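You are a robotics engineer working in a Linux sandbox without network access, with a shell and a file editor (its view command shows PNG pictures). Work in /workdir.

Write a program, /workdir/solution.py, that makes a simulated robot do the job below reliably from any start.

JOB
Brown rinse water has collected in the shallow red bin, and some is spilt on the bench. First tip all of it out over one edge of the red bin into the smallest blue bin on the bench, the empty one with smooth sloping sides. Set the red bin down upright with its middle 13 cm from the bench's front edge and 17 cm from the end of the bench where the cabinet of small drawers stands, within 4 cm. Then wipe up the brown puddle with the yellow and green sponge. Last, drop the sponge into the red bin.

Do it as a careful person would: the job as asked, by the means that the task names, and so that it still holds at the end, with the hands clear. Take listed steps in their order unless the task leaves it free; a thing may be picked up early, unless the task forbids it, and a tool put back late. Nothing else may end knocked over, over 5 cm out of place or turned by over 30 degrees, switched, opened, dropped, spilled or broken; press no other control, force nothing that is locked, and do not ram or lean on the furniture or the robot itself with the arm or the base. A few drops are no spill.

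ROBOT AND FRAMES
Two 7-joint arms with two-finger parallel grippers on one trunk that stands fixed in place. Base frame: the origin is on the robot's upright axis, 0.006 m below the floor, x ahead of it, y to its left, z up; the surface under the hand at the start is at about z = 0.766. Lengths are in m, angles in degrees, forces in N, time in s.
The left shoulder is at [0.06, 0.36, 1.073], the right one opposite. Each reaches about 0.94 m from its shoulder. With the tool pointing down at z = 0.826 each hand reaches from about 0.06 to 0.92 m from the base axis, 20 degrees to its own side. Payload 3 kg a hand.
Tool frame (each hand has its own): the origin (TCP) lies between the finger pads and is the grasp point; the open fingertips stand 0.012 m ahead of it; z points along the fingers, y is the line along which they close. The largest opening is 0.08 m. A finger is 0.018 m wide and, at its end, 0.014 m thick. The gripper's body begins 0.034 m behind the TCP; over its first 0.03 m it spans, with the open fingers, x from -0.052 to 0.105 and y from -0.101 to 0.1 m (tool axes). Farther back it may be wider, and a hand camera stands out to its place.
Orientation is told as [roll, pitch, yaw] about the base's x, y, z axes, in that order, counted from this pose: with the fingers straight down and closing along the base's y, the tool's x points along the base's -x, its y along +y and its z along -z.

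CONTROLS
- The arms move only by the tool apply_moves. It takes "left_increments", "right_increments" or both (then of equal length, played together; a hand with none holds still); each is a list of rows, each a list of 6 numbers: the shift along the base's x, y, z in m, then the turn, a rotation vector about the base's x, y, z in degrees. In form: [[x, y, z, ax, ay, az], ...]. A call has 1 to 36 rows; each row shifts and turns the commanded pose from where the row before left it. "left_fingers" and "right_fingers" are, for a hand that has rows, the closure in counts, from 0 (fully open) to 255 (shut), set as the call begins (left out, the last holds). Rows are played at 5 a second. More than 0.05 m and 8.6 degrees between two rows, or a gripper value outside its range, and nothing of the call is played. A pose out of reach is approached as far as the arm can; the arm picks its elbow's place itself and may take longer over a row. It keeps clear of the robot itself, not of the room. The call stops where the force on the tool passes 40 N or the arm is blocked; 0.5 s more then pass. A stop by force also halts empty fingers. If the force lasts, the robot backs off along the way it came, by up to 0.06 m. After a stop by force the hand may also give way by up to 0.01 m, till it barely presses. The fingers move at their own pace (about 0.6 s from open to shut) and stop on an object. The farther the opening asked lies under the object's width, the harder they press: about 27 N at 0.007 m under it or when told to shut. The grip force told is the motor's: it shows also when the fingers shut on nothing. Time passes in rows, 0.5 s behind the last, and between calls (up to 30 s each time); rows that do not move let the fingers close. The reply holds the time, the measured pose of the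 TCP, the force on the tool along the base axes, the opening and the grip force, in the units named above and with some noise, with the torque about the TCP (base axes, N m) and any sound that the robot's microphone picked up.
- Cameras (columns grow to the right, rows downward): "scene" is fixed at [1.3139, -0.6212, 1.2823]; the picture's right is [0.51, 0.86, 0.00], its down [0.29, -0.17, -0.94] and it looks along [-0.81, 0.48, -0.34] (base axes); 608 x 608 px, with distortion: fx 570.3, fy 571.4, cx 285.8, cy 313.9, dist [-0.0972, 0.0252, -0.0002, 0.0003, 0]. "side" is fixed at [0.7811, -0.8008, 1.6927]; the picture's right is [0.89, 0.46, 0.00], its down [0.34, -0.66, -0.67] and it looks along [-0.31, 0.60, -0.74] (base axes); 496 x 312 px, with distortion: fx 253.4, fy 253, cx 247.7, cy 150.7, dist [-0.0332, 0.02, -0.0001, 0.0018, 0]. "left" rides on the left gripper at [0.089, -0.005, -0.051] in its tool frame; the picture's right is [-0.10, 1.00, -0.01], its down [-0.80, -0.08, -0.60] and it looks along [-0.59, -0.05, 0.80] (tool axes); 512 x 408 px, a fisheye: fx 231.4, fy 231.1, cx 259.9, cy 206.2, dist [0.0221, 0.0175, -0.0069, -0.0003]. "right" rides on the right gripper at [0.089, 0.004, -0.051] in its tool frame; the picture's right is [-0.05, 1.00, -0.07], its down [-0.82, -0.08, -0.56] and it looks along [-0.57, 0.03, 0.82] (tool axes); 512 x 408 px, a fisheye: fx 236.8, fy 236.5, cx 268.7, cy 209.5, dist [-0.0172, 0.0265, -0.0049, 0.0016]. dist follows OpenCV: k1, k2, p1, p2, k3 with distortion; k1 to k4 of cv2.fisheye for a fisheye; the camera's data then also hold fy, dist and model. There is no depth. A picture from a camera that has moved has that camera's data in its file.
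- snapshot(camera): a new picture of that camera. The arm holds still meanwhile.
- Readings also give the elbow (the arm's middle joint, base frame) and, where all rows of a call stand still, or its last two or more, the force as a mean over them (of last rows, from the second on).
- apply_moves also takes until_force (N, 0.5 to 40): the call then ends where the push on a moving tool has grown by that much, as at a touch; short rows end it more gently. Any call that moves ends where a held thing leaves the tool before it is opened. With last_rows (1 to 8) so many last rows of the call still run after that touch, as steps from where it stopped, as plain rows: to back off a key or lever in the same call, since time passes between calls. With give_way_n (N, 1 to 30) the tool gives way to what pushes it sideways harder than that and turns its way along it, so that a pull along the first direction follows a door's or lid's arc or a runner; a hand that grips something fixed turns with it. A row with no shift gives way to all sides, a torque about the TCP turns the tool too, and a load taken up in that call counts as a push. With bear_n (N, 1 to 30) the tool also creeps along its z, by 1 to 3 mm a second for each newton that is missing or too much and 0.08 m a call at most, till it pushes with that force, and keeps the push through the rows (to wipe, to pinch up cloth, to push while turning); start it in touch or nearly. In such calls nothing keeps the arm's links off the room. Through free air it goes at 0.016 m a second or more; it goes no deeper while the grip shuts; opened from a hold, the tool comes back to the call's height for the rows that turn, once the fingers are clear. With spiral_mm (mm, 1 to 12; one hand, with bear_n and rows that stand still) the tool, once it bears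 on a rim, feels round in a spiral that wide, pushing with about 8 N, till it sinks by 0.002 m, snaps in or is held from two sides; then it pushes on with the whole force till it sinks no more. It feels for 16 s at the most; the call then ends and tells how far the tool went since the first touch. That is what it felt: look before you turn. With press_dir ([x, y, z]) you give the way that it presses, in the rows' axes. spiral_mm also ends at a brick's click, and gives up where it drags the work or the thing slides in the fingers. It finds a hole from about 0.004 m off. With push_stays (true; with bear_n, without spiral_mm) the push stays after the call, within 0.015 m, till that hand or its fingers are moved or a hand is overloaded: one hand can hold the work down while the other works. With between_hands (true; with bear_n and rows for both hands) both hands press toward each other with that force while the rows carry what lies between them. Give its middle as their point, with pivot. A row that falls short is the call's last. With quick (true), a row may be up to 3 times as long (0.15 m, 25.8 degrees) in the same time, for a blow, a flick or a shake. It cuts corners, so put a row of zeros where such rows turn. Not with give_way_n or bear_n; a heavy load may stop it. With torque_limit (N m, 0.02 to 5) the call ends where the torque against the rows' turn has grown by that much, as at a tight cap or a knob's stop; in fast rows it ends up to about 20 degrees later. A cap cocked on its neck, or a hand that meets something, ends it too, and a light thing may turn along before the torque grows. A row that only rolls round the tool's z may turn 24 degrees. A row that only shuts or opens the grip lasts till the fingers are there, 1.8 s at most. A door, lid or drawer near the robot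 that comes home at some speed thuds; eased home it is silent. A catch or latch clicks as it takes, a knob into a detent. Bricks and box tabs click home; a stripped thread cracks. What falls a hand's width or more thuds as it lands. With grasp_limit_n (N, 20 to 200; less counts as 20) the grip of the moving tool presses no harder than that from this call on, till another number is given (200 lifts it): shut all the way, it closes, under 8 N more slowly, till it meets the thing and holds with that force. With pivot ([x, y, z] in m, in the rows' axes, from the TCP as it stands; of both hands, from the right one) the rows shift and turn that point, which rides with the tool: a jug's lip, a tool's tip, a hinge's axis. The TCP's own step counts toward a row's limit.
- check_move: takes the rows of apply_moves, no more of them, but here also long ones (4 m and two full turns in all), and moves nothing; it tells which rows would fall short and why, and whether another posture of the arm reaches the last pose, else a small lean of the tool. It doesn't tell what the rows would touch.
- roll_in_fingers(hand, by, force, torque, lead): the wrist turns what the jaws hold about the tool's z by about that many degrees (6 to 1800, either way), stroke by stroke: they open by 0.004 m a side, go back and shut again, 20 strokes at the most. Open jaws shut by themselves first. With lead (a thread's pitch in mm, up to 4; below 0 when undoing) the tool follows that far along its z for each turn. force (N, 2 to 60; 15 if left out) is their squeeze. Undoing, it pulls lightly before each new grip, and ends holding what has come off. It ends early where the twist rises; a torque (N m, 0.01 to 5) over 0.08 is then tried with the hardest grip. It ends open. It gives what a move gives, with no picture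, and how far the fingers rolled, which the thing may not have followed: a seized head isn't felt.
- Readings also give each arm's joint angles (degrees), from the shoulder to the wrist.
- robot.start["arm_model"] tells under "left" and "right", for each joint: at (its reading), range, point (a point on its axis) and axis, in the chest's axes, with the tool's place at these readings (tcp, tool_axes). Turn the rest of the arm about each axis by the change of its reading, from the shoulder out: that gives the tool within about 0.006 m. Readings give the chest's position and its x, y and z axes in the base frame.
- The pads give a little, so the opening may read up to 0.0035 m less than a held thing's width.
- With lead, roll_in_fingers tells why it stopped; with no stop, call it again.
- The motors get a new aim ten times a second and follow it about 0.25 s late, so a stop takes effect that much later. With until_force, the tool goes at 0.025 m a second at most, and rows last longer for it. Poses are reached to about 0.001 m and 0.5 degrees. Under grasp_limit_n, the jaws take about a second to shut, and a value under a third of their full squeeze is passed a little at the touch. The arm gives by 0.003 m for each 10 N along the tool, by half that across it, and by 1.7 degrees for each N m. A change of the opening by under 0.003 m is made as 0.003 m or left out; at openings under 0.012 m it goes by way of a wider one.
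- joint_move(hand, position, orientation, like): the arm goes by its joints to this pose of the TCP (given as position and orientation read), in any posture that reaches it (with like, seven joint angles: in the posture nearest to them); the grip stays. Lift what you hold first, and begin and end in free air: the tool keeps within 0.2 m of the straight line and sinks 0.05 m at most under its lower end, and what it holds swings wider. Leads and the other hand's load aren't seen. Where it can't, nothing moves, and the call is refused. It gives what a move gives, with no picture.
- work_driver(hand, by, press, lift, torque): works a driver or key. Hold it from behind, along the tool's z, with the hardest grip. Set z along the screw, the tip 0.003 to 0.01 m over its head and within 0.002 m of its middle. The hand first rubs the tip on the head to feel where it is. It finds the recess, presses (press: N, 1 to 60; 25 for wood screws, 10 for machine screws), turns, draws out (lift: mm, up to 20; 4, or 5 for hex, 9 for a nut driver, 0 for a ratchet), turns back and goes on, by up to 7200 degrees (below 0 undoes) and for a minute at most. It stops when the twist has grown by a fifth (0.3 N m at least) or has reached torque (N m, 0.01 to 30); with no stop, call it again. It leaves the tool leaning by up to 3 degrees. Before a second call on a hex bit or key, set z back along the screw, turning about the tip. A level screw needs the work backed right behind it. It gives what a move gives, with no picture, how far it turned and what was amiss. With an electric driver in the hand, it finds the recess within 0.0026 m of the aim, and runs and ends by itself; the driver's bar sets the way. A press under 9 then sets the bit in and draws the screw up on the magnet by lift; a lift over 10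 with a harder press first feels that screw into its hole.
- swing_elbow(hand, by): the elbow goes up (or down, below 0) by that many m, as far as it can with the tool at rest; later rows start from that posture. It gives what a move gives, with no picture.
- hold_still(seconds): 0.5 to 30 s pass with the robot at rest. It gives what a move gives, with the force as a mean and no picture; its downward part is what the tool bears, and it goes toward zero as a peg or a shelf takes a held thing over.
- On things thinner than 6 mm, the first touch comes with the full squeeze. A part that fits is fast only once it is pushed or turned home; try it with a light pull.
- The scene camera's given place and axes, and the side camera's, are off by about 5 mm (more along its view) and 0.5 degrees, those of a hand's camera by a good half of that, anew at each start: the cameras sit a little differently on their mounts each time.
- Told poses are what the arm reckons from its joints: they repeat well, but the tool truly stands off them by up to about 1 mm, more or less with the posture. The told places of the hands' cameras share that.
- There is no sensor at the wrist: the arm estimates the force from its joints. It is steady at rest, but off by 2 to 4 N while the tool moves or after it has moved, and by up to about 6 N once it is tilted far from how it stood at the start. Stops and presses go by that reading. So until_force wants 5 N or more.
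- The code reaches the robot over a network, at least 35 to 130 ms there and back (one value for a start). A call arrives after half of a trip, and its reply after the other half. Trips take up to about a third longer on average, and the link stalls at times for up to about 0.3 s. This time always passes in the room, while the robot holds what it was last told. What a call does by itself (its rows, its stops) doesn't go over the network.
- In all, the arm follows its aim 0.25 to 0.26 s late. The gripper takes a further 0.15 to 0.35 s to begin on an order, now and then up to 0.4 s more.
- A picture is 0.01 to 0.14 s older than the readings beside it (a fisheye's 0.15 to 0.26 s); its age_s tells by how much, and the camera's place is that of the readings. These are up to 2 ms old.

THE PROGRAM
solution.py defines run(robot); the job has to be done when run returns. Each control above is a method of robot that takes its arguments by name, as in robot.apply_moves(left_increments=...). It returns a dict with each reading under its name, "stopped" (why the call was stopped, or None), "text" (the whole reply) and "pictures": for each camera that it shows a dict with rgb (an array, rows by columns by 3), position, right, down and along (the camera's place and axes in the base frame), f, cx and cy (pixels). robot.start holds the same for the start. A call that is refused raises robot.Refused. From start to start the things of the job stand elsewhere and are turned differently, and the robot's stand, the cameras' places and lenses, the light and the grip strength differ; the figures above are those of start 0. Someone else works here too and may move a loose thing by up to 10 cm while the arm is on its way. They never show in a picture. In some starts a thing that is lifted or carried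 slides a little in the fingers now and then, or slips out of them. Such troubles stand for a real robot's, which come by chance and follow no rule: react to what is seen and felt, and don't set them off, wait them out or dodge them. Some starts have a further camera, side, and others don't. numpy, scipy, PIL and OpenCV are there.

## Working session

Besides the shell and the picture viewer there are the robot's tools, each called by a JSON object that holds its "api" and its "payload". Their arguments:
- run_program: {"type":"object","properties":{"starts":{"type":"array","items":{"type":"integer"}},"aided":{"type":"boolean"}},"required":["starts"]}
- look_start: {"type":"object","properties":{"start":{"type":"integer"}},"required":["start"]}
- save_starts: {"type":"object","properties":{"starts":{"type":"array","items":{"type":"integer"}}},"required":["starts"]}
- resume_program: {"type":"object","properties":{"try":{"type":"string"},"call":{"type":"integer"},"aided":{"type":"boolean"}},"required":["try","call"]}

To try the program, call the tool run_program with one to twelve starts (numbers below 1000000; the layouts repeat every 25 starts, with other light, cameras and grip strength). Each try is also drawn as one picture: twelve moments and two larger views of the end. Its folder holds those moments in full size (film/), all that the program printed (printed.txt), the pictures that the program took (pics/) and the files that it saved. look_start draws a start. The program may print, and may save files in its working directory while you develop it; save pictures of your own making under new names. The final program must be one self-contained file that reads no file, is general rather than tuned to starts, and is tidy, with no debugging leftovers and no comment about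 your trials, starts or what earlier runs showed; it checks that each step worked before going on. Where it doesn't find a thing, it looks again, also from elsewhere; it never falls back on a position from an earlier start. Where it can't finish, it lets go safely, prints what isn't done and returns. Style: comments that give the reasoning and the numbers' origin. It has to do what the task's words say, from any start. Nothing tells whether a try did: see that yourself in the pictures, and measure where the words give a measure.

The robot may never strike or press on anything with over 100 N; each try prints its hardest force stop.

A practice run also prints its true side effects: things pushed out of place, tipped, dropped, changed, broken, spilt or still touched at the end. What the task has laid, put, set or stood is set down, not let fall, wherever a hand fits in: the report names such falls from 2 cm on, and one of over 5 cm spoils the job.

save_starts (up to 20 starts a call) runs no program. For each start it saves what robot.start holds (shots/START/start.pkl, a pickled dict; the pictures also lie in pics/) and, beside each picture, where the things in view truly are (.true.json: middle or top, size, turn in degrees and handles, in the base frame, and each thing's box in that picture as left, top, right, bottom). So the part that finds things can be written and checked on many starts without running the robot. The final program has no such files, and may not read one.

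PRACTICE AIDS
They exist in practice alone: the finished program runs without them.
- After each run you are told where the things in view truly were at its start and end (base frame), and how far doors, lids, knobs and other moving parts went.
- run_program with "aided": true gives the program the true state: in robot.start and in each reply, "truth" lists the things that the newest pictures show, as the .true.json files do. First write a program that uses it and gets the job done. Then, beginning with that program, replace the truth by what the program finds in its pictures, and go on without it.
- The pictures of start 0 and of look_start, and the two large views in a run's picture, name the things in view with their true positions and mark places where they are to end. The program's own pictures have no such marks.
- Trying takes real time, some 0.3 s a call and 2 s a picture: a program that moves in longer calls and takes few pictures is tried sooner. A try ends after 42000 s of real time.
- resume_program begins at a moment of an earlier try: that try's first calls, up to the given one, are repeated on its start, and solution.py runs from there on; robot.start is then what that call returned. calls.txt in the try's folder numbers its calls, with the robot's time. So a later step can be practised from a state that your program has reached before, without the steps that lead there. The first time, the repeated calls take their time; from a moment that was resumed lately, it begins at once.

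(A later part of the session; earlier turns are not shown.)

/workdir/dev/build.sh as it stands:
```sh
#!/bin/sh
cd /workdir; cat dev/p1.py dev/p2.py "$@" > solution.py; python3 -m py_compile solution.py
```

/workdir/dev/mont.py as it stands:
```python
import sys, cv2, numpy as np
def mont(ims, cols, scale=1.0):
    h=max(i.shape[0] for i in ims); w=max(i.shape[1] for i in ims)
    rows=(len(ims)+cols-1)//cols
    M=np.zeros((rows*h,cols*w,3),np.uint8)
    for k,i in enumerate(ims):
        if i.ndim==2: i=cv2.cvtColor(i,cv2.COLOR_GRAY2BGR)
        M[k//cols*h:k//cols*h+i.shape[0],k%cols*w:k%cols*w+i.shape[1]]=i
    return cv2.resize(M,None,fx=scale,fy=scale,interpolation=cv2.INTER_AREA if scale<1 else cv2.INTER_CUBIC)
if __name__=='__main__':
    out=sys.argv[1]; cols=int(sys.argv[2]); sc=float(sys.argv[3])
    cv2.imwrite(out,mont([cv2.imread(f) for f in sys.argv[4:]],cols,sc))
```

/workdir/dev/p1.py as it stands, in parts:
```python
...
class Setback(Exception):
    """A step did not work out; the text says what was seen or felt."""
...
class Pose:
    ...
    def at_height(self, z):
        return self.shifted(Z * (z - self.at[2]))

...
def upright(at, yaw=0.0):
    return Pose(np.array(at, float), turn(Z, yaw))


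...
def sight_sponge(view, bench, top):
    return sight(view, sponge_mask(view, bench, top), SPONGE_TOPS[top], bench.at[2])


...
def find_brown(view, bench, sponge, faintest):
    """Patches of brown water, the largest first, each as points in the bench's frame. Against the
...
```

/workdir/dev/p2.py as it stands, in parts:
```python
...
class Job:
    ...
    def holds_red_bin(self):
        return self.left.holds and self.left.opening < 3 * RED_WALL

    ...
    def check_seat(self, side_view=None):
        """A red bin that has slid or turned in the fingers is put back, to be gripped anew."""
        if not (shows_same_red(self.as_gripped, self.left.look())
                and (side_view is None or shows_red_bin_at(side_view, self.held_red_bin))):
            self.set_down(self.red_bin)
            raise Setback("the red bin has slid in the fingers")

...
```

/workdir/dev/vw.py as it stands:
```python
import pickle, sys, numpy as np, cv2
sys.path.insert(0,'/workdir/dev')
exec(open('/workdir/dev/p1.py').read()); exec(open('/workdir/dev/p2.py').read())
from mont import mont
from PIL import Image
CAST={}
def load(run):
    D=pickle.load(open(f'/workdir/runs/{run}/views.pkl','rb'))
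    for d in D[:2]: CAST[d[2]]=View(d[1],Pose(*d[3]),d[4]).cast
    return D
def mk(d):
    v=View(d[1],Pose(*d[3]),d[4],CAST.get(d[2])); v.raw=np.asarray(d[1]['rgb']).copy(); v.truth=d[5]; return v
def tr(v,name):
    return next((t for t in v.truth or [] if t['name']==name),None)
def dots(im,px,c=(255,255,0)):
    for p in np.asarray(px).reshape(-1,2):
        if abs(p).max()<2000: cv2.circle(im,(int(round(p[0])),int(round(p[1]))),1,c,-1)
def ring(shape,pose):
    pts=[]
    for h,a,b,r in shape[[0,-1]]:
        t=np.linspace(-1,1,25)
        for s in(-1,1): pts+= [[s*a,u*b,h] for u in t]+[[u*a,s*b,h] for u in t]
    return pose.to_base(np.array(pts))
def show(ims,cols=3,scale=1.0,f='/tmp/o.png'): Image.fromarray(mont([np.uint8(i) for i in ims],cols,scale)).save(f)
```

```bash
cd /workdir && sed -n 330,633p dev/p2.py; cat dev/dbg.py; cat dev/dry.py
```

```text
        self.find_blue_bin()
        # From here the right hand sees both bins, clear of the red one's rising end.
        watch = self.blue_bin.at + self.bench.axes @ [-0.14, -0.45, 0.45]
        self.right.move(Pose(watch, turn(X, 30) @ FINGERS_DOWN))
        if not self.holds_red_bin():
            self.take_red_bin()
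        self.carry(self.tipped(0))
        view = self.right.look()
        self.check_seat(view)
        if not shows_blue_corner(view, self.blue_bin):
            raise Setback("the blue bin is not under the red one")
        self.tip(45, rate=12.0)
        self.tip(TIPPING[-1, 0], rate=6.0)  # slowly, so that the water runs and does not gush
        self.left.wait(4.0)  # the last of it drips off
        self.tip(0, rate=25.0)
        self.check_seat(self.right.look())  # if it sits as before, it was tilted as far as the hand
        self.carry(self.red_place.shifted(Z * RED_CARRY), speed=0.22, spin=25.0)
        view = self.find_blue_bin()
        if not shows_water_in(view, self.blue_bin):
            raise Setback("no water shows in the blue bin")

    def set_down(self, place):
        """Stand the held red bin on the bench and let go of it. The last 0.045 go by touch, since it may
        have slid down to the fingertips, by 0.037."""
        self.carry(place.shifted(Z * RED_CARRY))
        self.carry(place.shifted(Z * 0.045), speed=0.15)
        touched = self.left.feel((place @ self.red_grip).shifted(Z * -0.012), speed=0.015)
        if not touched or self.held_red_bin.at[2] > place.at[2] + 0.04:
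            raise Setback("the red bin did not come down on the bench")
        self.red_bin = place
        self.left.grip(0.03)
        self.left.move(self.left.pose.at_height(self.above_all), speed=0.12)

    @property
    def red_place(self):
        return self.bench @ upright([FROM_FRONT - SCALE_MARGIN, -FROM_END, 0])

    def red_bin_is_placed(self):
        """Measure it; 0.015 of the tolerance is kept for the errors of measuring."""
        self.find_red_bin()
        return apart(self.red_bin, self.bench @ upright([FROM_FRONT, -FROM_END, 0])) < PLACE_TOLERANCE - 0.015

    def place_red_bin(self):
        if not self.holds_red_bin():
            if self.red_bin_is_placed():
                return
            self.take_red_bin()
        self.set_down(self.red_place)
        if not self.red_bin_is_placed():
            raise Setback("the red bin stands off its place")

    # ---- the sponge

    def holds_sponge(self):
        return (self.sponge_in_hand is not None and self.right.holds
                and abs(self.right.opening - SPONGE_OPENING) < 0.012)

    def sponge_grip(self, sponge, clutter):
        """The best grip across the sponge. Where a bin is in the way, the hand goes askew or off the
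        middle, by as much as the open fingers and the foam allow."""
        options = []
        for yaw in sponge.yaw + np.array([-90, 90]):
            for skew in range(-15, 16, 5):
                for shift in np.arange(-0.015, 0.016, 0.005):
                    if -95 < yaw + skew < 165:  # the wrist's range here
                        grip = hand_down(sponge.to_base([0, shift, 0]), yaw + skew)
                        grip = grip.at_height(self.bench_z + SPONGE_GRIP_HEIGHT)
                        tight = max(0.0, 3 - clutter.room_for_hand(grip) / HAND_ROOM)
                        cost = (skew / 15) ** 2 + (shift / 0.015) ** 2 + tight ** 2 + abs(yaw - 90) / 900
                        options.append((cost, grip))
        return min(options, key=lambda option: option[0])[1]

    def drag_sponge_clear(self, clutter):
        """For a sponge that lies too near a bin to be gripped: press the fingertips into it, with the hand
        turned as it has room, and draw it toward the front, where the bench is free."""
        presses = [hand_down(self.sponge.to_base([x, y, SPONGE_HEIGHT + FINGERTIP - 0.012]), yaw)
                   for yaw in range(-90, 151, 10) for x in (0, -0.012, 0.012) for y in (0, -0.015, 0.015)]
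        press = max(presses, key=clutter.room_for_hand)
        pulls = [self.bench.axes @ turn(Z, way) @ X * 0.06 for way in range(90, 271, 30)]
        pulls = [pull for pull in pulls if self.bench.to_local(self.sponge.at + pull)[0] > 0.06
                 and clutter.room_for_hand(press.shifted(pull)) > HAND_ROOM]
        if not pulls or clutter.room_for_hand(press) < HAND_ROOM / 2:
            raise Setback("there is no room for the hand at the sponge")
        pull = max(pulls, key=lambda by: clutter.room_for_hand(self.sponge_grip(self.sponge.shifted(by), clutter)))
        self.right.grip(0.015)
        self.right.travel(press.shifted(Z * 0.03), self.above_all)
        self.right.feel(press)
        self.right.move(self.right.pose.shifted(pull), speed=0.04)
        self.right.move(self.right.pose.at_height(self.above_all))
        self.sponge = self.sponge.shifted(pull)

    def aim_at_sponge(self):
        """Bring the open fingers over the sponge, by three views as for the red bin; return the grip."""
        for _ in range(TRIES):
            if self.right.opening < FULL_OPENING - 0.005:
                self.right.grip(FULL_OPENING)
            first = self.find_sponge()
            top, shape = self.sponge_top, SPONGE_TOPS[self.sponge_top]
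            clutter = Clutter(first.view, self.bench, self.blue_bin)
            grip = self.sponge_grip(self.sponge, clutter)
            if clutter.room_for_hand(grip) < HAND_ROOM:
                self.drag_sponge_clear(clutter)
                continue
            found = sight_sponge(self.look_from(self.right, grip.shifted(Z * 0.13)), self.bench, top)
            if not found or apart(found[1].pose, self.sponge) > 0.018:
                continue
            fit = fit_shape(shape, [first, found[0]], found[1].pose)
            grip = grip.shifted((fit.pose.at - self.sponge.at) * [1, 1, 0])
            self.sponge = fit.pose.at_height(self.bench_z)
            self.right.move(grip.at_height(self.bench_z + SPONGE_HEIGHT + FINGERTIP + 0.012), speed=0.08)
            if fit.agrees(shape, sponge_outline(self.right.look(), self.bench, top)):
                return grip
        raise Setback("the views of the sponge do not agree")

    def take_sponge(self):
        self.sponge_in_hand = None
        grip = self.aim_at_sponge()
        if self.right.feel(grip):
            if self.right.pose.at[2] > grip.at[2] + 0.004:
                raise Setback("the fingers met something on the way to the sponge")
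            self.right.move(self.right.pose.shifted(Z * 0.003))  # off the top of a ring gauge
        self.right.grip(SPONGE_OPENING, settle=0.6)  # on foam the fingers overshoot and come back
        self.sponge_in_hand = self.right.pose.inverse() @ self.sponge
        if not self.holds_sponge():
            raise Setback("the fingers did not get the sponge")
        self.bring_sponge(self.right.pose.shifted(Z * 0.03), speed=0.08)

    def bring_sponge(self, *poses, **options):
        self.right.move(*poses, **options)
        if not self.holds_sponge():
            raise Setback("the sponge has left the fingers")

    def look_for_brown(self, place, faintest):
        """A view of this place on the bench, past the end of the held sponge, and the brown in it."""
        pose = self.bench @ hand_down([place[0], place[1] + 0.055, CRATE_HEIGHT + 0.05], 90)
        view = self.look_from(self.right, pose)
        if not self.holds_sponge():
            raise Setback("the sponge has left the fingers")
        return view, find_brown(view, self.bench, view.tool @ self.sponge_in_hand, faintest)

    def look_at_puddle(self):
        """A view of the puddle's place, and even faint brown that lies or has been pushed about there."""
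        middle = self.puddle.mean(0)
        view, patches = self.look_for_brown(middle, faintest=0.25)
        return view, [patch for patch in patches if np.linalg.norm(patch.mean(0) - middle) < 0.08]

    def wipe_over(self, wet, clutter, press):
        """Strokes square to the front edge, with the sponge broadside on. The hand then shows its narrow
        side to the blue bin, and the fingers' flats push the sponge along."""
        (near, right, _), (far, left, _) = wet.min(0), wet.max(0)
        half_width, half_length = SPONGE[-1, 1:3]

        def tool(x, y, z):
            pose = self.bench @ hand_down([x, y, z], 90)
            return pose.shifted(-pose.axes @ self.sponge_in_hand.at)

        # A lane through the middle, then two or more whose outer sides overlap the water's by 0.02.
        spread = max((left - right) / 2 + 0.02 - half_length, 0.008)
        lanes = (left + right) / 2 + np.r_[0, np.linspace(-spread, spread, 2 + int(spread / 0.025))]
        # The sponge is set down behind the water, as far as there is room, and stays on the bench.
        start, end = far + half_width + 0.012, max(near - 0.005, half_width + 0.01)
        heel = grid(np.linspace(0.5, 1, 3) * half_width, np.linspace(-1, 1, 15) * (half_length + spread))
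        while start > far - half_width / 2 and (
                clutter.room_on_bench(self.bench.to_base(heel + [start, lanes[0], 0])) < 0.006
                or clutter.room_for_hand(tool(start, lanes[1], 0)) < HAND_ROOM):
            start -= 0.004
        while end < near + half_width / 2 and any(self.right.cramped(tool(end, lane, 0)) for lane in lanes):
            end += 0.004
        for index in range(len(lanes)):
            while min(clutter.room_for_hand(tool(x, lanes[index], 0)) for x in np.linspace(start, end, 4)) < HAND_ROOM:
                lanes[index] -= 0.002
                if lanes[index] < right - half_length:
                    raise Setback("there is no room for the hand at the puddle")
        self.bring_sponge(tool(start, lanes[0], 0).at_height(self.right.pose.at[2]))
        self.bring_sponge(tool(start, lanes[0], 0.015), speed=0.15)
        self.bring_sponge(tool(start, lanes[0], -press), speed=0.025)
        back = min(start, far + 0.015)
        self.bring_sponge(*(tool(x, y, -press) for y in lanes for x in (back, end, back)), speed=0.06)
        self.bring_sponge(self.right.pose.shifted(Z * 0.03), speed=0.06)

    def wipe(self):
        if not self.holds_sponge():
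            self.take_sponge()
        beside = self.bench.to_local(self.blue_bin.at)[1]
        for gap in (0.24, 0.4, 0.56, 0.72):
            if self.puddle is None:
                self.note_puddle(self.look_for_brown([0.12, beside - gap], faintest=0.4)[1])
        if self.puddle is None:
            raise Setback("the puddle is not to be seen")
        view, wet = self.look_at_puddle()
        wet.append(self.puddle)
        for count in range(TRIES):
            self.wipe_over(np.concatenate(wet), Clutter(view, self.bench, self.blue_bin), WIPE_PRESS + 0.001 * count)
            view, wet = self.look_at_puddle()
            if not wet:
                return
        raise Setback("brown water still shows on the bench")

    def drop_pose(self):
        """Where to let go: with the hand 0.01 above the rim. The red bin stands at the edge of the right
        arm's reach, so the sponge goes in toward its near end, with the hand leaning as little as will do."""
        for lean, along in ((0, 0.06), (12, 0.07), (22, 0.07), (32, 0.07), (42, 0.07), (52, 0.08)):
            target = self.red_bin.to_base([0, -along, 0])
            outward = self.right.outward(target)
            outward /= np.linalg.norm(outward)
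            axes = turn(np.cross(outward, Z), lean) @ hand_down(target, self.red_bin.yaw + 90).axes
            lowest = (np.r_[HAND_OUTLINE, OPEN_FINGERTIPS] @ axes[2]).min()
            pose = Pose(target - axes @ self.sponge_in_hand.to_base(Z * SPONGE_HEIGHT / 2), axes)
            pose = pose.at_height(self.bench_z + RED_HEIGHT + 0.01 - lowest)
            spare = pose.shifted(outward * 0.012)
            if self.right.reaches(spare.at_height(self.above_all), spare):
                break
        return pose

    def sponge_is_in_red_bin(self):
        """Whether 10 of the sponge's 60 square centimetres show in the red bin's mouth."""
        view = self.find_red_bin().view
        cell = 0.004
        mouth = grid(np.arange(-0.056, 0.057, cell), np.arange(-0.136, 0.137, cell), RED_HEIGHT)
        sponge = sponge_mask(view, self.bench, "green") | sponge_mask(view, self.bench, "yellow")
        return sample(sponge, view.pixels(self.red_bin.to_base(mouth))).sum() * cell ** 2 > 10e-4

    def withdraw_right_hand(self):
        """Back to its own side, which leaves the air above the red bin to the left hand."""
        rest = self.bench @ hand_down([0.15, self.puddle[:, 1].mean(), 0], 90)
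        self.right.travel(rest.at_height(self.above_all), self.above_all)

    def drop_sponge(self):
        self.withdraw_right_hand()
        self.place_red_bin()
        if not self.holds_sponge():
            if self.sponge_is_in_red_bin():
                return
            self.take_sponge()
            self.withdraw_right_hand()
        self.left.move(Pose(self.red_bin.at + LEFT_ASIDE, turn(X, -25) @ FINGERS_DOWN), exact=False)
        pose = self.drop_pose()
        self.bring_sponge(pose.at_height(self.above_all), eased=True)
        if not shows_red_bin_at(self.left.look(), self.red_bin):
            raise Setback("the red bin is not under the sponge")
        self.bring_sponge(pose, speed=0.08)
        self.right.grip(FULL_OPENING)
        self.withdraw_right_hand()
        if not self.sponge_is_in_red_bin():
            raise Setback("the sponge is not in the red bin")

    # ---- recovering

    def make_safe(self):
        """After a setback: the hands up in free air, and a held red bin level over where it stood."""
        if self.holds_red_bin():
            if self.held_red_bin.tilt > 10:
                self.tip(0, rate=15.0)
            self.carry(self.held_red_bin.at_height(self.bench_z + RED_CARRY))
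            self.carry(self.red_bin.shifted(Z * RED_CARRY))
        elif self.left.holds:
            self.left.grip(0.03)
        for arm in (self.left, self.right):
            if arm.pose.at[2] < self.above_all - 0.01:
                arm.move(arm.pose.at_height(self.above_all), speed=0.1, exact=False)

    def let_go(self):
        """On giving up: what the hands hold goes back to where it was taken from."""
        self.make_safe()
        if self.holds_red_bin():
            self.set_down(self.red_bin)
        if self.holds_sponge():
            grip = self.sponge @ self.sponge_in_hand.inverse()
            self.right.travel(grip.shifted(Z * 0.03), self.above_all)
            self.right.feel(grip)
            self.right.grip(FULL_OPENING)
            self.right.move(grip.at_height(self.above_all))

    def attempt(self, step, name):
        """Each step begins by looking how things stand, so it can simply be tried again."""
        for count in range(TRIES):
            try:
                if count:
                    self.make_safe()
                step()
                return True
            except self.troubles as trouble:
                print(f"Trying to {name}: {trouble}.")
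        return False


def run(robot):
    job = Job(robot)
    steps = [(job.survey, "find the bench"),
             (job.empty_red_bin, "tip the water into the blue bin"),
             (job.place_red_bin, "set the red bin down at its place"),
             (job.wipe, "wipe up the puddle"),
             (job.drop_sponge, "drop the sponge into the red bin"),
             (job.place_red_bin, "see that the red bin is still at its place")]
    while steps and job.attempt(*steps[0]):
        steps.pop(0)
    if not steps:
        print("The job is done.")
        return
    try:
        job.let_go()
    except job.troubles as trouble:
        print(f"Trying to let go: {trouble}.")
    print(f"Not done: {'; '.join(name for _, name in steps)}.")


# ---- development logging (not part of the final program)
import pickle as _pk, time as _tm, traceback as _tb, sys as _sys
_real_run = run
_LOG = open('log.txt', 'w'); _VIEWS = []; _T = {}
def _log(*a): print(*a, file=_LOG, flush=True)
def _ps(p): return None if p is None else f"{p.at.round(4).tolist()} yaw {p.yaw:.1f} tilt {p.tilt:.1f}"
class _Proxy:
    def __init__(s, r): s.r = r; s.start = r.start; s.Refused = r.Refused; s.n = 0
    def __getattr__(s, name):
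        def call(**kw):
            _t0 = _tm.time(); rep = getattr(s.r, name)(**kw); s.n += 1; s.took = _tm.time() - _t0
            h = kw.get('camera') or kw.get('hand') or ('right' if 'right_increments' in kw else 'left')
            who = '>'.join(f.name.replace('_red_bin','').replace('_sponge','S') for f in _tb.extract_stack()[:-1] if f.name in vars(Job) and f.name not in ('attempt','empty_and_place_red_bin','look_from','carry','bring_sponge'))
            if name == 'check_move': _log(s.n, who, 'check', rep['text'][:120]); return rep
            if name == 'snapshot': _log(s.n, who, 'snap', h, 'view', len(_VIEWS))
            else:
                extra = {k: v for k, v in rep.items() if k not in s.start and not any(w in k for w in ('allow', 'mean', 'truth', 'stopped'))}
                _log(s.n, f"t={rep['time_s']} ({s.took:.0f})", who, h[0], rep[h+'_position'], rep[h+'_orientation'], 'F', rep[h+'_wrist_force'], 'w', rep[h+'_width'], 'g', rep[h+'_finger_force'], 'q', [round(q) for q in rep[h+'_joint angles']], 'STOP '+rep['stopped'][:150] if rep['stopped'] else '', 'EXTRA %s' % extra if extra else '')
            if name == 'snapshot':
                for t in rep.get('truth') or []:
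                    if t['name'] in ('red reject bin', 'small blue parts bin', 'sponge'):
                        v = (t['centre'], t.get('yaw'), t.get('tilt'))
                        if _T.get(t['name']) != v: _log('      TRUE', t['name'], *v)
                        _T[t['name']] = v
                s.truth = rep.get('truth'); s.pic = rep['pictures']
            return rep
        return call
def _wrap(name, fmt):
    f = globals()[name]
    def g(*a, **k):
        r = f(*a, **k); _log('   ', name, None if r is None else fmt(r)); return r
    globals()[name] = g
_wrap('fit_shape', lambda r: f"{_ps(r.pose)} share {r.share:.2f}")
_wrap('find_bench', _ps); _wrap('find_blue_bin', lambda r: (_ps(r), globals().get('SCORES')))
_wrap('find_brown', lambda r: [(len(p), p.min(0)[:2].round(3).tolist(), p.max(0)[:2].round(3).tolist()) for p in r])
_look = Arm.look
def _look2(self):
    v = _look(self); _VIEWS.append((self.robot.n, self.robot.pic[self.side], self.side, (self.pose.at, self.pose.axes), self.opening, self.robot.truth)); return v
Arm.look = _look2
def run(robot):
    t0 = _tm.time()
    try: _real_run(_Proxy(robot))
    finally:
        _pk.dump(_VIEWS, open('views.pkl', 'wb')); _log('real', round(_tm.time() - t0))

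# practice without pouring; ends as soon as the water is stirred (that is slow to simulate)
class _Stop(BaseException): pass
Job.tip = lambda *a, **k: None
shows_water_in = lambda *a: True
_play0 = Arm._play
def _play1(self, rows, **o):
    r = _play0(self, rows, **o)
    if self.robot.took > 10 + 0.8 * len(rows) and self.side == 'left':
        print('WOKEN at call', self.robot.n, self.pose.at.round(3), self.opening, r and r[:60]); raise _Stop
    return r
Arm._play = _play1
_grip0 = Arm.grip
def _grip1(self, o, **k):
    if o == FULL_OPENING and self.side == 'right' and self.pose.at[1] > 0.1: raise _Stop
    _grip0(self, o, **k)
Arm.grip = _grip1
_run0 = _real_run
def _real_run(robot):
    try: _run0(robot)
    except _Stop: pass
```

```bash
cd /workdir && sh dev/build.sh dev/dbg.py && wc -l solution.py && cat dev/stress.sh && cat dev/replay.py | head -80
```

```text
1226 solution.py
#!/bin/sh
cd /workdir; a=$1; n=$2; shift; shift
timeout 560 python3 dev/replay.py $a $((a+n)) "$@" > /tmp/r1.txt 2>&1 &
timeout 560 python3 dev/replay.py $((a+n)) $((a+2*n)) "$@" > /tmp/r2.txt 2>&1; wait
cat /tmp/r[12].txt | wc -l; grep -hv " ok " /tmp/r[12].txt | sed 's/after view//; s/asks.* l(/l(/' | sort -k5,5 -k1,1 | cut -c1-170 | head -50
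"""Replay the recorded pictures of clean tries through the Job, with altered colour, light, blur and grain."""
import os; os.environ['OMP_NUM_THREADS']=os.environ['OPENBLAS_NUM_THREADS']='1'
exec(open('/workdir/dev/vw.py').read())
import glob,re,traceback,time,gc
cv2.setNumThreads(1)
class Off(BaseException): pass
class End(BaseException): pass
_water=shows_water_in
def who(): return '>'.join(f.name.replace('_red_bin','').replace('_sponge','S') for f in traceback.extract_stack() if f.name in vars(Job) and f.name not in ('attempt','look_from','carry','bring_sponge'))
def alter(rgb,P,rng):
    im=np.float32(rgb)*P['gain']
    if P['blur']>.2: im=cv2.GaussianBlur(im,(0,0),P['blur'])
    return np.uint8(np.clip(im+rng.normal(0,P['noise'],im.shape)*(im.sum(-1,keepdims=True)>10),0,255))
def replay(run,seed,wide=1.0):
    D=load(run); log=open(f'/workdir/runs/{run}/log.txt').read()
    names=[m[1] for m in re.finditer(r'\d+ (\S+) snap \S+ view',log)]
    line=[l for l in log.split('\n') if 'find_bench [' in l][-1]; B=upright(eval(line[line.index('['):line.index(']')+1]),float(line.split('yaw')[1].split()[0]))
    rng=np.random.default_rng(seed); P={}; info=''
    for side,i in (('left',0),('right',1)):
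        v=mk(D[i]); px=v.pixels(B.to_base(grid(np.arange(.02,.25,.01),np.arange(-1.3,-.85,.01) if i else np.arange(-.45,-.01,.01)))); ok=sample(v.clear&~v.red&~v.blue,px)
        c=np.median(sample(v.rgb,px)[ok],0); u=lambda: np.sin(rng.uniform(-1,1)*np.pi/2)*wide
        r,b,g=-.25+.14*u(),-.09+.13*u(),min(126*np.exp(.25*u())/v.rgb[v.clear].mean()*c[1],235)
        P[side]=dict(gain=(np.exp([r,0,b])*(g+8)-8)/c,blur=rng.uniform(0,.7),noise=rng.uniform(0,3)) if seed else dict(gain=1,blur=0,noise=0)
        info+=f" {side[0]}({r:.2f},{b:.2f},{g:.0f},bl {P[side]['blur']:.1f},nz {P[side]['noise']:.1f})"
    S=dict(i=0,views=[])
    class A(Arm):
        def __init__(s,robot,side): s.side=side; s.pose=hand_down([.5,0,1.2]); s.opening=.08; s.squeeze=0; s.cast=None
        def look(s):
            i=S['i']
            if i>=len(D): raise End
            if names[i]!=who(): raise Off(f'after view {i-1} ({names[i-1]}): asks {who()}')
            d=D[i]; S['i']+=1; s.pose=Pose(*d[3]); pic=dict(d[1]); pic['rgb']=alter(pic['rgb'],P[s.side],rng)
            if s.cast is None: s.cast=View(pic,s.pose,d[4]).cast+np.float32(np.random.default_rng(seed+i).uniform(-.06,.06,2)*(seed>0))
            v=View(pic,s.pose,d[4],s.cast); s.cast=v.cast; v.raw=pic['rgb']; v.truth=d[5]; S['views'].append(v); return v
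        def move(s,*p,**k): s.pose=p[-1]
        def wait(s,t): pass
        def reaches(s,*p): return True
        def feel(s,p,**k):
            w=who()
            if w=='survey': s.pose=p.at_height(B.at[2]+FINGERTIP); return True
            s.pose=p; return w.endswith('set_down')
        def grip(s,o,**k): s.opening=max(o,.003); s.squeeze=10*(o in (0,SPONGE_OPENING))
    class R: Refused=ValueError
    G=globals(); old=G['Arm']; G['Arm']=A; G['shows_water_in']=_water if 'empty>tip' in log else lambda *a:True
    try: job=Job(R); 
    finally: G['Arm']=old
    S['job']=job; res=None
    try:
        for st in (job.survey,job.empty_red_bin,job.place_red_bin,job.wipe,job.drop_sponge,job.place_red_bin):
            st()
    except End: pass
    except Off as e: res=str(e)
    except Setback as e: res=f"view {S['i']-1}: {e}"
    if not res:
        t=next(t for d in D for t in d[5] or [] if t['name']=='packing bench front'); T=upright(t['top'],t['yaw']+90)@upright([-.13,.975,0]); g=[.13,-.17,0]
        if np.linalg.norm((job.bench.to_base(g)-B.to_base(g)))>.006: res='bench off '+str((job.bench.to_base(g)-T.to_base(g)).round(3))
    return res,info,S
if __name__=='__main__':
    runs=[os.path.basename(p) for a in sys.argv[3:] for p in sorted(glob.glob('/workdir/runs/%s*'%a)) if 'Trying' not in open(p+'/printed.txt').read()]
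    for seed in range(int(sys.argv[1]),int(sys.argv[2])):
        for k,run in enumerate(runs):
            t=time.time(); sd=seed and seed*1000000+int(run.split('start')[1]); res,info,S=replay(run,sd)
            print(run,sd,'ok' if not res else 'FAIL '+res+info,S['i'],round(time.time()-t),flush=True); S.clear(); gc.collect()
```

{"api": "run_program", "payload": {"starts": [1005,181], "aided": true}}

```text
start 1005: the program ran to its end; ended at 161 s after 84 calls; force stops 0; side effects: none; picture: runs/034_start1005/film.png
truly, at the start (base frame, m): red reject bin middle [0.554, 0.392, 0.795], turned 118.0 degrees; small blue parts bin middle [0.561, -0.039, 0.823], turned -91.0 degrees; packing bench front top [0.546, -0.403, 0.758], turned -92.0 degrees; sponge middle [0.557, -0.58, 0.774]; ring gauge middle [0.678, -0.364, 0.765], turned -119.0 degrees
truly, at the end (base frame, m): red reject bin middle [0.575, 0.401, 0.795], turned 88.0 degrees; small blue parts bin middle [0.561, -0.039, 0.823], turned -91.0 degrees; packing bench front top [0.546, -0.403, 0.758], turned -92.0 degrees; sponge middle [0.574, 0.341, 0.778]; ring gauge middle [0.678, -0.364, 0.765], turned -119.0 degrees; no-go ring gauge middle [0.69, -0.436, 0.765], turned -55.0 degrees; tare key middle [0.782, 0.294, 0.822], slid to -0.0 (shut 0.0, open 0.002); steel shaft middle [0.849, -0.228, 0.776], turned -10.0 degrees; scale power key middle [0.797, 0.251, 0.822], slid to -0.0 (shut 0.0, open 0.002); steel shaft middle [0.875, -0.248, 0.776], turned -8.0 degrees; steel shaft middle [0.88, -0.209, 0.776], turned -3.0 degrees; steel shaft middle [0.859, -0.147, 0.781], turned 1.0 degrees; parts scale middle [0.862, 0.375, 0.803], turned -71.0 degrees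; steel shaft middle [0.883, -0.193, 0.776], turned -5.0 degrees; steel shaft middle [0.891, -0.178, 0.782], turned -4.0 degrees; steel shaft middle [0.897, -0.158, 0.776], turned 8.0 degrees
truly, parts that move: tare key slides from 0 (shut) to 2 (open) mm: -0 at the start, -0 to -0 on the way, -0 at the end; scale power key slides from 0 (shut) to 2 (open) mm: -0 at the start, -0 to -0 on the way, -0 at the end
The job is done.

start 181: the program ran to its end; ended at 162 s after 84 calls; force stops 0; side effects: none; picture: runs/034_start181/film.png
truly, at the start (base frame, m): red reject bin middle [0.6, 0.359, 0.807], turned -89.0 degrees; small blue parts bin middle [0.587, -0.107, 0.834], turned -101.0 degrees; packing bench front top [0.55, -0.464, 0.769], turned -97.0 degrees; sponge middle [0.48, -0.585, 0.785]
truly, at the end (base frame, m): red reject bin middle [0.636, 0.341, 0.807], turned -97.0 degrees; small blue parts bin middle [0.587, -0.107, 0.834], turned -101.0 degrees; packing bench front top [0.55, -0.464, 0.769], turned -97.0 degrees; sponge middle [0.633, 0.281, 0.789]; ring gauge middle [0.702, -0.452, 0.776], turned -100.0 degrees; scale power key middle [0.788, 0.261, 0.833], slid to -0.0 (shut 0.0, open 0.002); tare key middle [0.809, 0.302, 0.833], slid to -0.0 (shut 0.0, open 0.002); no-go ring gauge middle [0.735, -0.587, 0.776], turned -101.0 degrees; steel shaft middle [0.865, -0.312, 0.788], turned -14.0 degrees; steel shaft middle [0.889, -0.334, 0.788], turned -12.0 degrees; steel shaft middle [0.897, -0.295, 0.788], turned -7.0 degrees; parts scale middle [0.923, 0.299, 0.814], turned -117.0 degrees; steel shaft middle [0.881, -0.231, 0.792], turned -4.0 degrees; steel shaft middle [0.901, -0.279, 0.788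], turned -9.0 degrees; steel shaft middle [0.91, -0.265, 0.793], turned -8.0 degrees; steel shaft middle [0.923, -0.509, 0.802], turned -14.0 degrees
truly, parts that move: tare key slides from 0 (shut) to 2 (open) mm: -0 at the start, -0 to -0 on the way, -0 at the end; scale power key slides from 0 (shut) to 2 (open) mm: -0 at the start, -0 to -0 on the way, -0 at the end
The job is done.
```

```bash
cd /workdir && for s in 1005 181; do echo == $s; grep -nE "take|TRUE red|set_down" runs/034_start$s/log.txt | cut -c1-200 | sed -n 10,50p; echo -- old; tail -6 runs/033_start$s/log.txt | cut -c1-260; done
```

```text
== 1005
34:21 empty>take snap left view 6
35:22 t=36.9 (1) empty>take>centre_wall l [0.4976, 0.3623, 0.8083] [-0.3, 0.0, -61.7] F [-0.4, 0.0, -1.6] w 0.0108 g 0.0 q [1, 14, -1, 148, 1, 17, -63]  
36:23 t=39.0 (2) empty>take>centre_wall l [0.4907, 0.3587, 0.8092] [-0.3, 0.0, -61.7] F [0.8, 1.0, -1.3] w 0.0108 g 0.4 q [1, 14, -1, 150, 1, 17, -62]  
37:24 t=40.3 (1) empty>take>centre_wall l [0.4935, 0.3607, 0.8089] [-0.3, 0.0, -61.7] F [0.7, 0.9, -1.4] w 0.0108 g 0.2 q [1, 14, -1, 149, 1, 17, -63]  
38:25 t=41.1 (1) empty>take>centre_wall l [0.4936, 0.3606, 0.8089] [-0.3, 0.0, -61.7] F [0.4, 0.9, -1.4] w 0.0108 g 0.0 q [1, 14, -1, 149, 1, 17, -63]  
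39:26 t=42.1 (1) empty>take l [0.4936, 0.3605, 0.8089] [-0.1, 0.0, -61.7] F [0.3, 0.7, -1.5] w 0.0029 g 30.4 q [1, 14, -1, 149, 1, 17, -63]  
40:27 empty>take snap left view 7
41:      TRUE red reject bin [0.551, 0.391, 0.795] 118.0 0
42:28 t=46.3 (5) empty>take l [0.4974, 0.3616, 0.9838] [-0.3, -0.2, -61.7] F [1.3, 1.3, -4.5] w 0.0029 g 30.1 q [1, -12, -1, 146, 0, 46, -62]  
43:29 empty>take>check_seat snap left view 8
44:      TRUE red reject bin [0.554, 0.392, 0.97] 118.0 0
47:      TRUE red reject bin [0.562, -0.156, 0.97] 89.0 0
59:      TRUE red reject bin [0.574, 0.402, 0.97] 88.0 0
62:43 t=89.1 (26) place>set_down l [0.5097, 0.4038, 0.9828] [-0.1, -0.1, -92.6] F [0.1, 0.5, -3.4] w 0.0029 g 30.6 q [4, -9, -9, 143, -2, 46, -97]  
63:44 t=91.0 (51) place>set_down l [0.5103, 0.404, 0.8533] [0.2, 0.1, -92.0] F [0.5, -0.6, -3.0] w 0.0029 g 30.3 q [4, 8, -9, 147, 3, 25, -100]  
64:45 t=95.3 (110) place>set_down l [0.5102, 0.4036, 0.809] [-0.1, 0.0, -92.4] F [-0.6, 1.7, -1.2] w 0.0029 g 30.4 q [2, 16, -6, 146, 6, 18, -102] STOP stopped in row 19 (left hand): the force on the 
65:46 t=96.5 (29) place>set_down l [0.5102, 0.4036, 0.809] [-0.1, 0.0, -92.4] F [0.0, 1.5, -2.0] w 0.03 g 0.0 q [2, 16, -6, 146, 6, 18, -102]  
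66:47 t=98.7 (53) place>set_down l [0.5103, 0.4041, 0.9785] [-0.1, 0.0, -92.4] F [0.5, 0.3, -1.2] w 0.03 g 0.0 q [3, -9, -8, 144, -2, 45, -97]  
69:      TRUE red reject bin [0.575, 0.401, 0.795] 88.0 0
71:50 t=105.2 (78) wipe>takeS>aim_atS>findS r [0.6205, -0.4635, 1.0188] [0.0, 20.1, 0.0] F [-0.5, 0.3, 1.3] w 0.0799 g 0.0 q [-7, 18, -2, 99, -3, 82, -9]  
72:51 wipe>takeS>aim_atS>findS snap right view 15
74:52 t=108.1 (70) wipe>takeS>aim_atS r [0.5588, -0.5817, 0.9153] [-0.1, -0.2, 54.7] F [-0.7, 1.2, -0.2] w 0.0799 g 0.1 q [-20, 12, -4, 128, 2, 40, -80]  
75:53 wipe>takeS>aim_atS snap right view 16
78:54 t=110.2 (49) wipe>takeS>aim_atS r [0.5585, -0.5794, 0.8131] [0.2, 0.2, 54.6] F [0.7, 1.1, 0.5] w 0.0799 g 0.0 q [-20, 25, -3, 128, 2, 28, -80]  
79:55 wipe>takeS>aim_atS snap right view 17
80:56 t=112.1 (46) wipe>takeS r [0.559, -0.5793, 0.7869] [-0.1, -0.2, 54.6] F [-0.1, 0.6, 0.5] w 0.0799 g 0.0 q [-21, 29, -2, 127, 3, 24, -81]  
81:57 t=114.2 (52) wipe>takeS r [0.5594, -0.5796, 0.7877] [-0.1, -0.2, 54.6] F [0.6, 0.5, 3.3] w 0.0374 g 7.1 q [-21, 29, -2, 127, 3, 24, -81]  
82:58 t=115.2 (23) wipe>takeS r [0.5589, -0.5793, 0.8165] [-0.1, -0.2, 54.6] F [-0.2, 0.2, -1.0] w 0.0372 g 5.6 q [-21, 25, -3, 128, 3, 27, -80]  
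-- old
25 t=41.6 (1) empty>take>centre_wall l [0.4941, 0.3614, 0.8089] [-0.2, -0.1, -61.8] F [0.6, 0.0, -0.9] w 0.0108 g 0.0 q [1, 14, -1, 149, 2, 17, -63]  
26 t=42.6 (2) empty>take l [0.4941, 0.3613, 0.8088] [-0.1, -0.1, -61.7] F [-0.5, -0.1, 0.8] w 0.0029 g 30.4 q [1, 14, -1, 149, 2, 17, -63]  
27 empty>take snap left view 7
      TRUE red reject bin [0.551, 0.391, 0.795] 118.0 0
28 t=44.8 (60) empty>take l [0.4952, 0.3613, 0.8853] [-0.2, -0.3, -61.7] F [0.6, 1.1, -2.0] w 0.0 g 23.5 q [1, 1, -1, 150, 1, 29, -62] STOP stopped in row 9 (left hand): the held thing left the tool; the commanded pose is now the measured one 
real 107
== 181
34:21 empty>take snap left view 6
35:22 t=36.4 (1) empty>take>centre_wall l [0.5352, 0.3566, 0.8198] [-0.3, -0.3, -88.7] F [0.0, -0.3, -0.2] w 0.011 g 0.1 q [-3, 16, 3, 142, -1, 22, -88]  
36:23 t=38.5 (2) empty>take>centre_wall l [0.5273, 0.3568, 0.8195] [-0.3, -0.3, -88.7] F [-0.6, -0.5, -0.4] w 0.011 g 0.1 q [-3, 16, 3, 143, -1, 22, -88]  
37:24 t=39.7 (1) empty>take>centre_wall l [0.5316, 0.3567, 0.8194] [-0.3, -0.3, -88.7] F [-1.0, 0.2, -0.1] w 0.011 g 0.2 q [-3, 16, 3, 142, -1, 22, -88]  
38:25 t=40.5 (1) empty>take>centre_wall l [0.5316, 0.3567, 0.8196] [-0.3, -0.3, -88.7] F [-1.1, 0.3, -0.2] w 0.011 g 0.1 q [-3, 16, 3, 142, -1, 22, -88]  
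39:26 t=41.4 (1) empty>take l [0.5307, 0.357, 0.8197] [0.0, -0.3, -88.8] F [-1.4, 0.0, 0.0] w 0.0031 g 22.6 q [-3, 16, 3, 143, -1, 21, -88]  
40:27 empty>take snap left view 7
41:      TRUE red reject bin [0.595, 0.36, 0.807] -89.0 0
42:28 t=45.6 (5) empty>take l [0.535, 0.3568, 0.9946] [0.0, 0.0, -88.8] F [0.3, -0.3, -1.8] w 0.0031 g 21.8 q [-3, -6, 4, 138, 1, 48, -89]  
43:29 empty>take>check_seat snap left view 8
44:      TRUE red reject bin [0.599, 0.359, 0.981] -89.0 0
47:      TRUE red reject bin [0.563, -0.222, 0.981] -101.0 0
55:      TRUE red reject bin [0.564, -0.222, 0.982] -101.0 0
60:      TRUE red reject bin [0.636, 0.341, 0.98] -97.0 1
63:43 t=88.4 (25) place>set_down l [0.5733, 0.3476, 0.9942] [-0.1, -0.3, -96.8] F [-0.2, 0.2, -1.4] w 0.0031 g 21.6 q [2, 0, -1, 131, 0, 49, -96]  
64:44 t=90.4 (52) place>set_down l [0.5726, 0.3477, 0.8644] [0.3, -0.1, -96.8] F [0.3, -0.3, -1.3] w 0.0031 g 22.2 q [2, 14, 0, 135, 0, 30, -96]  
65:45 t=94.5 (104) place>set_down l [0.573, 0.347, 0.8196] [0.0, 0.1, -96.8] F [-0.2, -0.9, -1.1] w 0.0031 g 21.4 q [2, 21, 0, 134, 0, 25, -95] STOP stopped in row 18 (left hand): the force on the too
66:46 t=95.7 (28) place>set_down l [0.5722, 0.3477, 0.8195] [0.0, 0.1, -96.8] F [-0.2, -0.9, -0.7] w 0.0301 g 0.1 q [2, 20, 0, 135, 0, 25, -96]  
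67:47 t=97.8 (54) place>set_down l [0.5723, 0.3476, 0.9899] [0.1, 0.1, -96.8] F [-0.9, -0.5, -0.4] w 0.0301 g 0.0 q [1, 0, 0, 132, 0, 48, -95]  
70:      TRUE red reject bin [0.636, 0.341, 0.807] -97.0 0
72:50 t=104.6 (77) wipe>takeS>aim_atS>findS r [0.6136, -0.5378, 1.0295] [0.0, 19.8, 0.0] F [-2.1, -0.5, 1.3] w 0.0797 g 0.1 q [-12, 20, -5, 96, -4, 84, -16]  
73:51 wipe>takeS>aim_atS>findS snap right view 15
75:52 t=106.7 (51) wipe>takeS>aim_atS r [0.4775, -0.5872, 0.9276] [0.0, 0.3, 1.2] F [-1.5, 0.7, 1.8] w 0.0797 g 0.1 q [-18, 1, -11, 141, 0, 38, -30]  
76:53 wipe>takeS>aim_atS snap right view 16
79:54 t=108.7 (50) wipe>takeS>aim_atS r [0.479, -0.5877, 0.823] [-0.2, 0.0, 0.6] F [0.3, -1.0, 2.2] w 0.0797 g 0.1 q [-19, 16, -9, 142, 6, 22, -33]  
80:55 wipe>takeS>aim_atS snap right view 17
81:56 t=110.6 (45) wipe>takeS r [0.4797, -0.587, 0.7972] [0.1, -0.2, 1.0] F [-0.9, 0.7, 1.5] w 0.0797 g 0.0 q [-20, 20, -7, 141, 8, 19, -35]  
82:57 t=112.7 (53) wipe>takeS r [0.4792, -0.5868, 0.7981] [0.0, -0.2, 1.0] F [-0.6, 0.6, 4.9] w 0.0378 g 6.7 q [-20, 20, -7, 141, 8, 19, -35]  
83:58 t=114.2 (33) wipe>takeS r [0.4792, -0.5871, 0.8273] [0.0, -0.2, 1.1] F [0.3, -1.5, 0.0] w 0.0383 g 5.8 q [-19, 16, -8, 142, 6, 23, -34]  
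-- old
25 t=41.3 (1) empty>take>centre_wall l [0.5326, 0.3585, 0.8191] [-0.3, 0.0, -88.5] F [-0.3, 0.2, -0.5] w 0.011 g 0.2 q [-2, 16, 2, 142, -2, 22, -87]  
26 t=42.2 (1) empty>take l [0.5326, 0.3584, 0.8191] [-0.1, 0.1, -88.5] F [0.2, 0.1, -0.4] w 0.0031 g 21.8 q [-2, 16, 2, 142, -2, 22, -87]  
27 empty>take snap left view 7
      TRUE red reject bin [0.596, 0.36, 0.807] -89.0 0
28 t=46.5 (213) empty>take l [0.5357, 0.3577, 0.9939] [-0.6, -0.3, -88.5] F [-0.5, -0.1, -2.5] w 0.0031 g 21.8 q [-3, -6, 3, 138, 1, 49, -89]  
real 262
```

View /workdir/runs/034_start181/film.png

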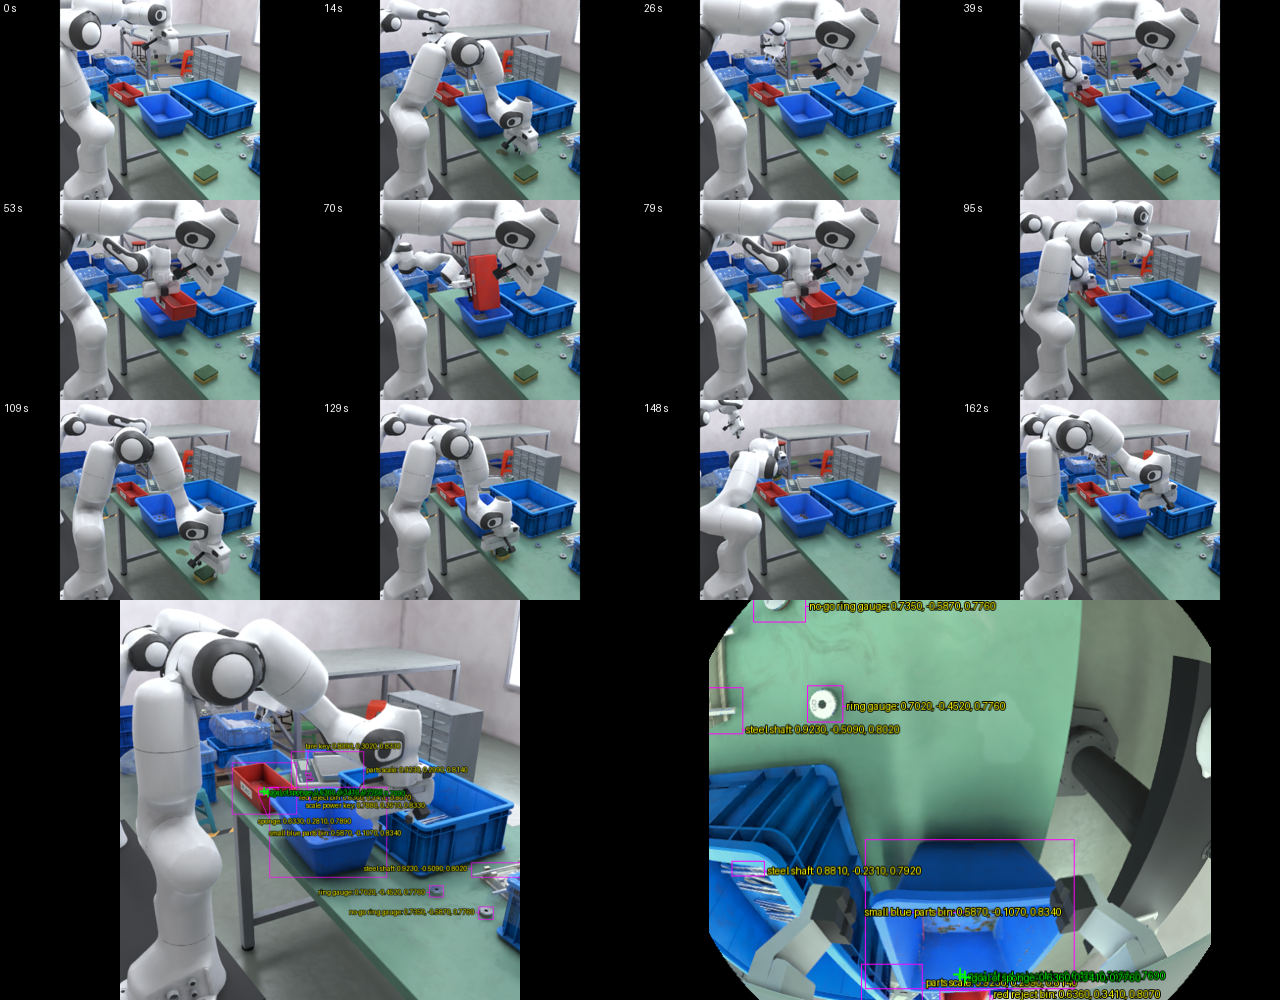

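```bash
cd /workdir && cat dev/vw.py; for s in 181 1005; do tail -4 runs/033_start$s/calls.txt | cut -c1-200; grep -E "find_bench|find_blue_bin|fit_shape|find_brown" runs/033_start$s/log.txt | cut -c1-200; done
```

```text
import pickle, sys, numpy as np, cv2
sys.path.insert(0,'/workdir/dev')
exec(open('/workdir/dev/p1.py').read()); exec(open('/workdir/dev/p2.py').read())
from mont import mont
from PIL import Image
CAST={}
def load(run):
    D=pickle.load(open(f'/workdir/runs/{run}/views.pkl','rb'))
    for d in D[:2]: CAST[d[2]]=View(d[1],Pose(*d[3]),d[4]).cast
    return D
def mk(d):
    v=View(d[1],Pose(*d[3]),d[4],CAST.get(d[2])); v.raw=np.asarray(d[1]['rgb']).copy(); v.truth=d[5]; return v
def tr(v,name):
    return next((t for t in v.truth or [] if t['name']==name),None)
def dots(im,px,c=(255,255,0)):
    for p in np.asarray(px).reshape(-1,2):
        if abs(p).max()<2000: cv2.circle(im,(int(round(p[0])),int(round(p[1]))),1,c,-1)
def ring(shape,pose):
    pts=[]
    for h,a,b,r in shape[[0,-1]]:
        t=np.linspace(-1,1,25)
        for s in(-1,1): pts+= [[s*a,u*b,h] for u in t]+[[u*a,s*b,h] for u in t]
    return pose.to_base(np.array(pts))
def show(ims,cols=3,scale=1.0,f='/tmp/o.png'): Image.fromarray(mont([np.uint8(i) for i in ims],cols,scale)).save(f)
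25 41.3 s apply_moves
26 42.2 s apply_moves
27 42.3 s snapshot
28 46.5 s apply_moves
    find_bench [0.5394, 0.5228, 0.766] yaw -6.9 tilt 0.0
    find_bench [0.5391, 0.5227, 0.7693] yaw -6.8 tilt 0.0
    fit_shape [0.4769, -0.5908, 0.7694] yaw -88.9 tilt 0.0 share 1.00
    find_brown [(651, [0.052, -0.942], [0.106, -0.876])]
10 t=21.3 (3) empty>find_blue_bin r [0.5903, -0.1472, 1.1886] [-0.2, 19.9, -0.2] F [-0.6, -1.0, 0.7] w 0.0797 g 0.2 q [11, 16, 10, 78, 4, 105, 22]  
11 empty>find_blue_bin snap right view 2
    fit_shape [0.5841, -0.11, 0.7693] yaw -11.0 tilt 0.0 share 0.99
    find_blue_bin ('[0.5841, -0.11, 0.7693] yaw -11.0 tilt 0.0', None)
    fit_shape [0.6018, 0.3577, 0.7692] yaw 0.7 tilt 0.0 share 1.00
    fit_shape [0.5991, 0.357, 0.7696] yaw 1.2 tilt 0.0 share 1.00
    fit_shape [0.5997, 0.359, 0.7697] yaw 1.1 tilt 0.0 share 1.00
    fit_shape [0.5992, 0.3587, 0.7697] yaw 1.5 tilt 0.0 share 1.00
25 41.6 s apply_moves
26 42.6 s apply_moves
27 42.6 s snapshot
28 44.8 s apply_moves
    find_bench [0.464, 0.5757, 0.766] yaw -2.3 tilt 0.0
    find_bench [0.4626, 0.5761, 0.7583] yaw -2.3 tilt 0.0
    fit_shape [0.5594, -0.5829, 0.7583] yaw -35.3 tilt 0.0 share 1.00
    find_brown [(610, [0.052, -0.938], [0.102, -0.872])]
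10 t=21.9 (4) empty>find_blue_bin r [0.5664, -0.0882, 1.178] [0.3, 20.2, 0.0] F [-0.3, 0.7, 0.6] w 0.0799 g 0.0 q [15, 16, 12, 80, 6, 102, 27]  
11 empty>find_blue_bin snap right view 2
    fit_shape [0.5641, -0.0406, 0.7582] yaw -1.3 tilt 0.0 share 0.98
    find_blue_bin ('[0.5641, -0.0406, 0.7582] yaw -1.3 tilt 0.0', None)
    fit_shape [0.5535, 0.3926, 0.7581] yaw 28.1 tilt 0.0 share 1.00
    fit_shape [0.5538, 0.3911, 0.7583] yaw 28.2 tilt 0.0 share 1.00
    fit_shape [0.5528, 0.3923, 0.7582] yaw 28.2 tilt 0.0 share 1.00
    fit_shape [0.5523, 0.3922, 0.7584] yaw 28.4 tilt 0.0 share 1.00
```

```bash
cd /workdir && cat > dev/mkres.py <<'EOF'
"""python3 dev/mkres.py RUN > writes dev/res.py: goes on after the lift of that run with the state it had."""
exec(open('/workdir/dev/vw.py').read())
import re,base64,zlib
run=sys.argv[1]; D=load(run); L=open(f'/workdir/runs/{run}/log.txt').read().split('\n')
def last(key):
    l=[l for l in L if l.strip().startswith(key) and 'yaw' in l][-1]
    return eval(l[l.index('['):l.index(']')+1]), float(l.split('yaw')[1].split()[0])
B=upright(*last('find_bench')); v=mk(D[1]); sp=sight_sponge(v,B,'green')
st=dict(bench=last('find_bench'),blue=last('find_blue_bin'),red=last('fit_shape'),puddle=find_brown(v,B,sp[1].pose,.4)[0].tolist(),
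        cast={k:c.tolist() for k,c in CAST.items()},mask=np.packbits(mk(D[-1]).red).tobytes())
blob=base64.b64encode(zlib.compress(pickle.dumps(st))).decode()
open('/workdir/dev/res.py','w').write(f'''
import base64,zlib,types
_st=_pk.loads(zlib.decompress(base64.b64decode("{blob}")))
def _survey(s):
    s.bench=upright(*_st['bench']); s.blue_bin=upright(*_st['blue']); s.red_bin=upright(*_st['red']).at_height(s.bench_z); s.puddle=np.array(_st['puddle'])
    s.left.colour_cast=np.float32(_st['cast']['left']); s.right.colour_cast=np.float32(_st['cast']['right'])
    s.as_gripped=types.SimpleNamespace(red=np.unpackbits(np.frombuffer(_st['mask'],np.uint8)).reshape(408,512)>0)
Job.survey=_survey
_empty=Job.empty_red_bin; _first=[1]
def empty_red_bin(s):
    if _first:
        _first.clear()
        if not s.holds_red_bin(): raise Setback('(resumed) the red bin has left the fingers')
        s.check_seat(); print('SEAT PASSED')
    _empty(s)
Job.empty_red_bin=empty_red_bin
''')
EOF
python3 dev/mkres.py 033_start181 && sh dev/build.sh dev/dbg.py dev/res.py && wc -c dev/res.py
```

```text
6003 dev/res.py
```

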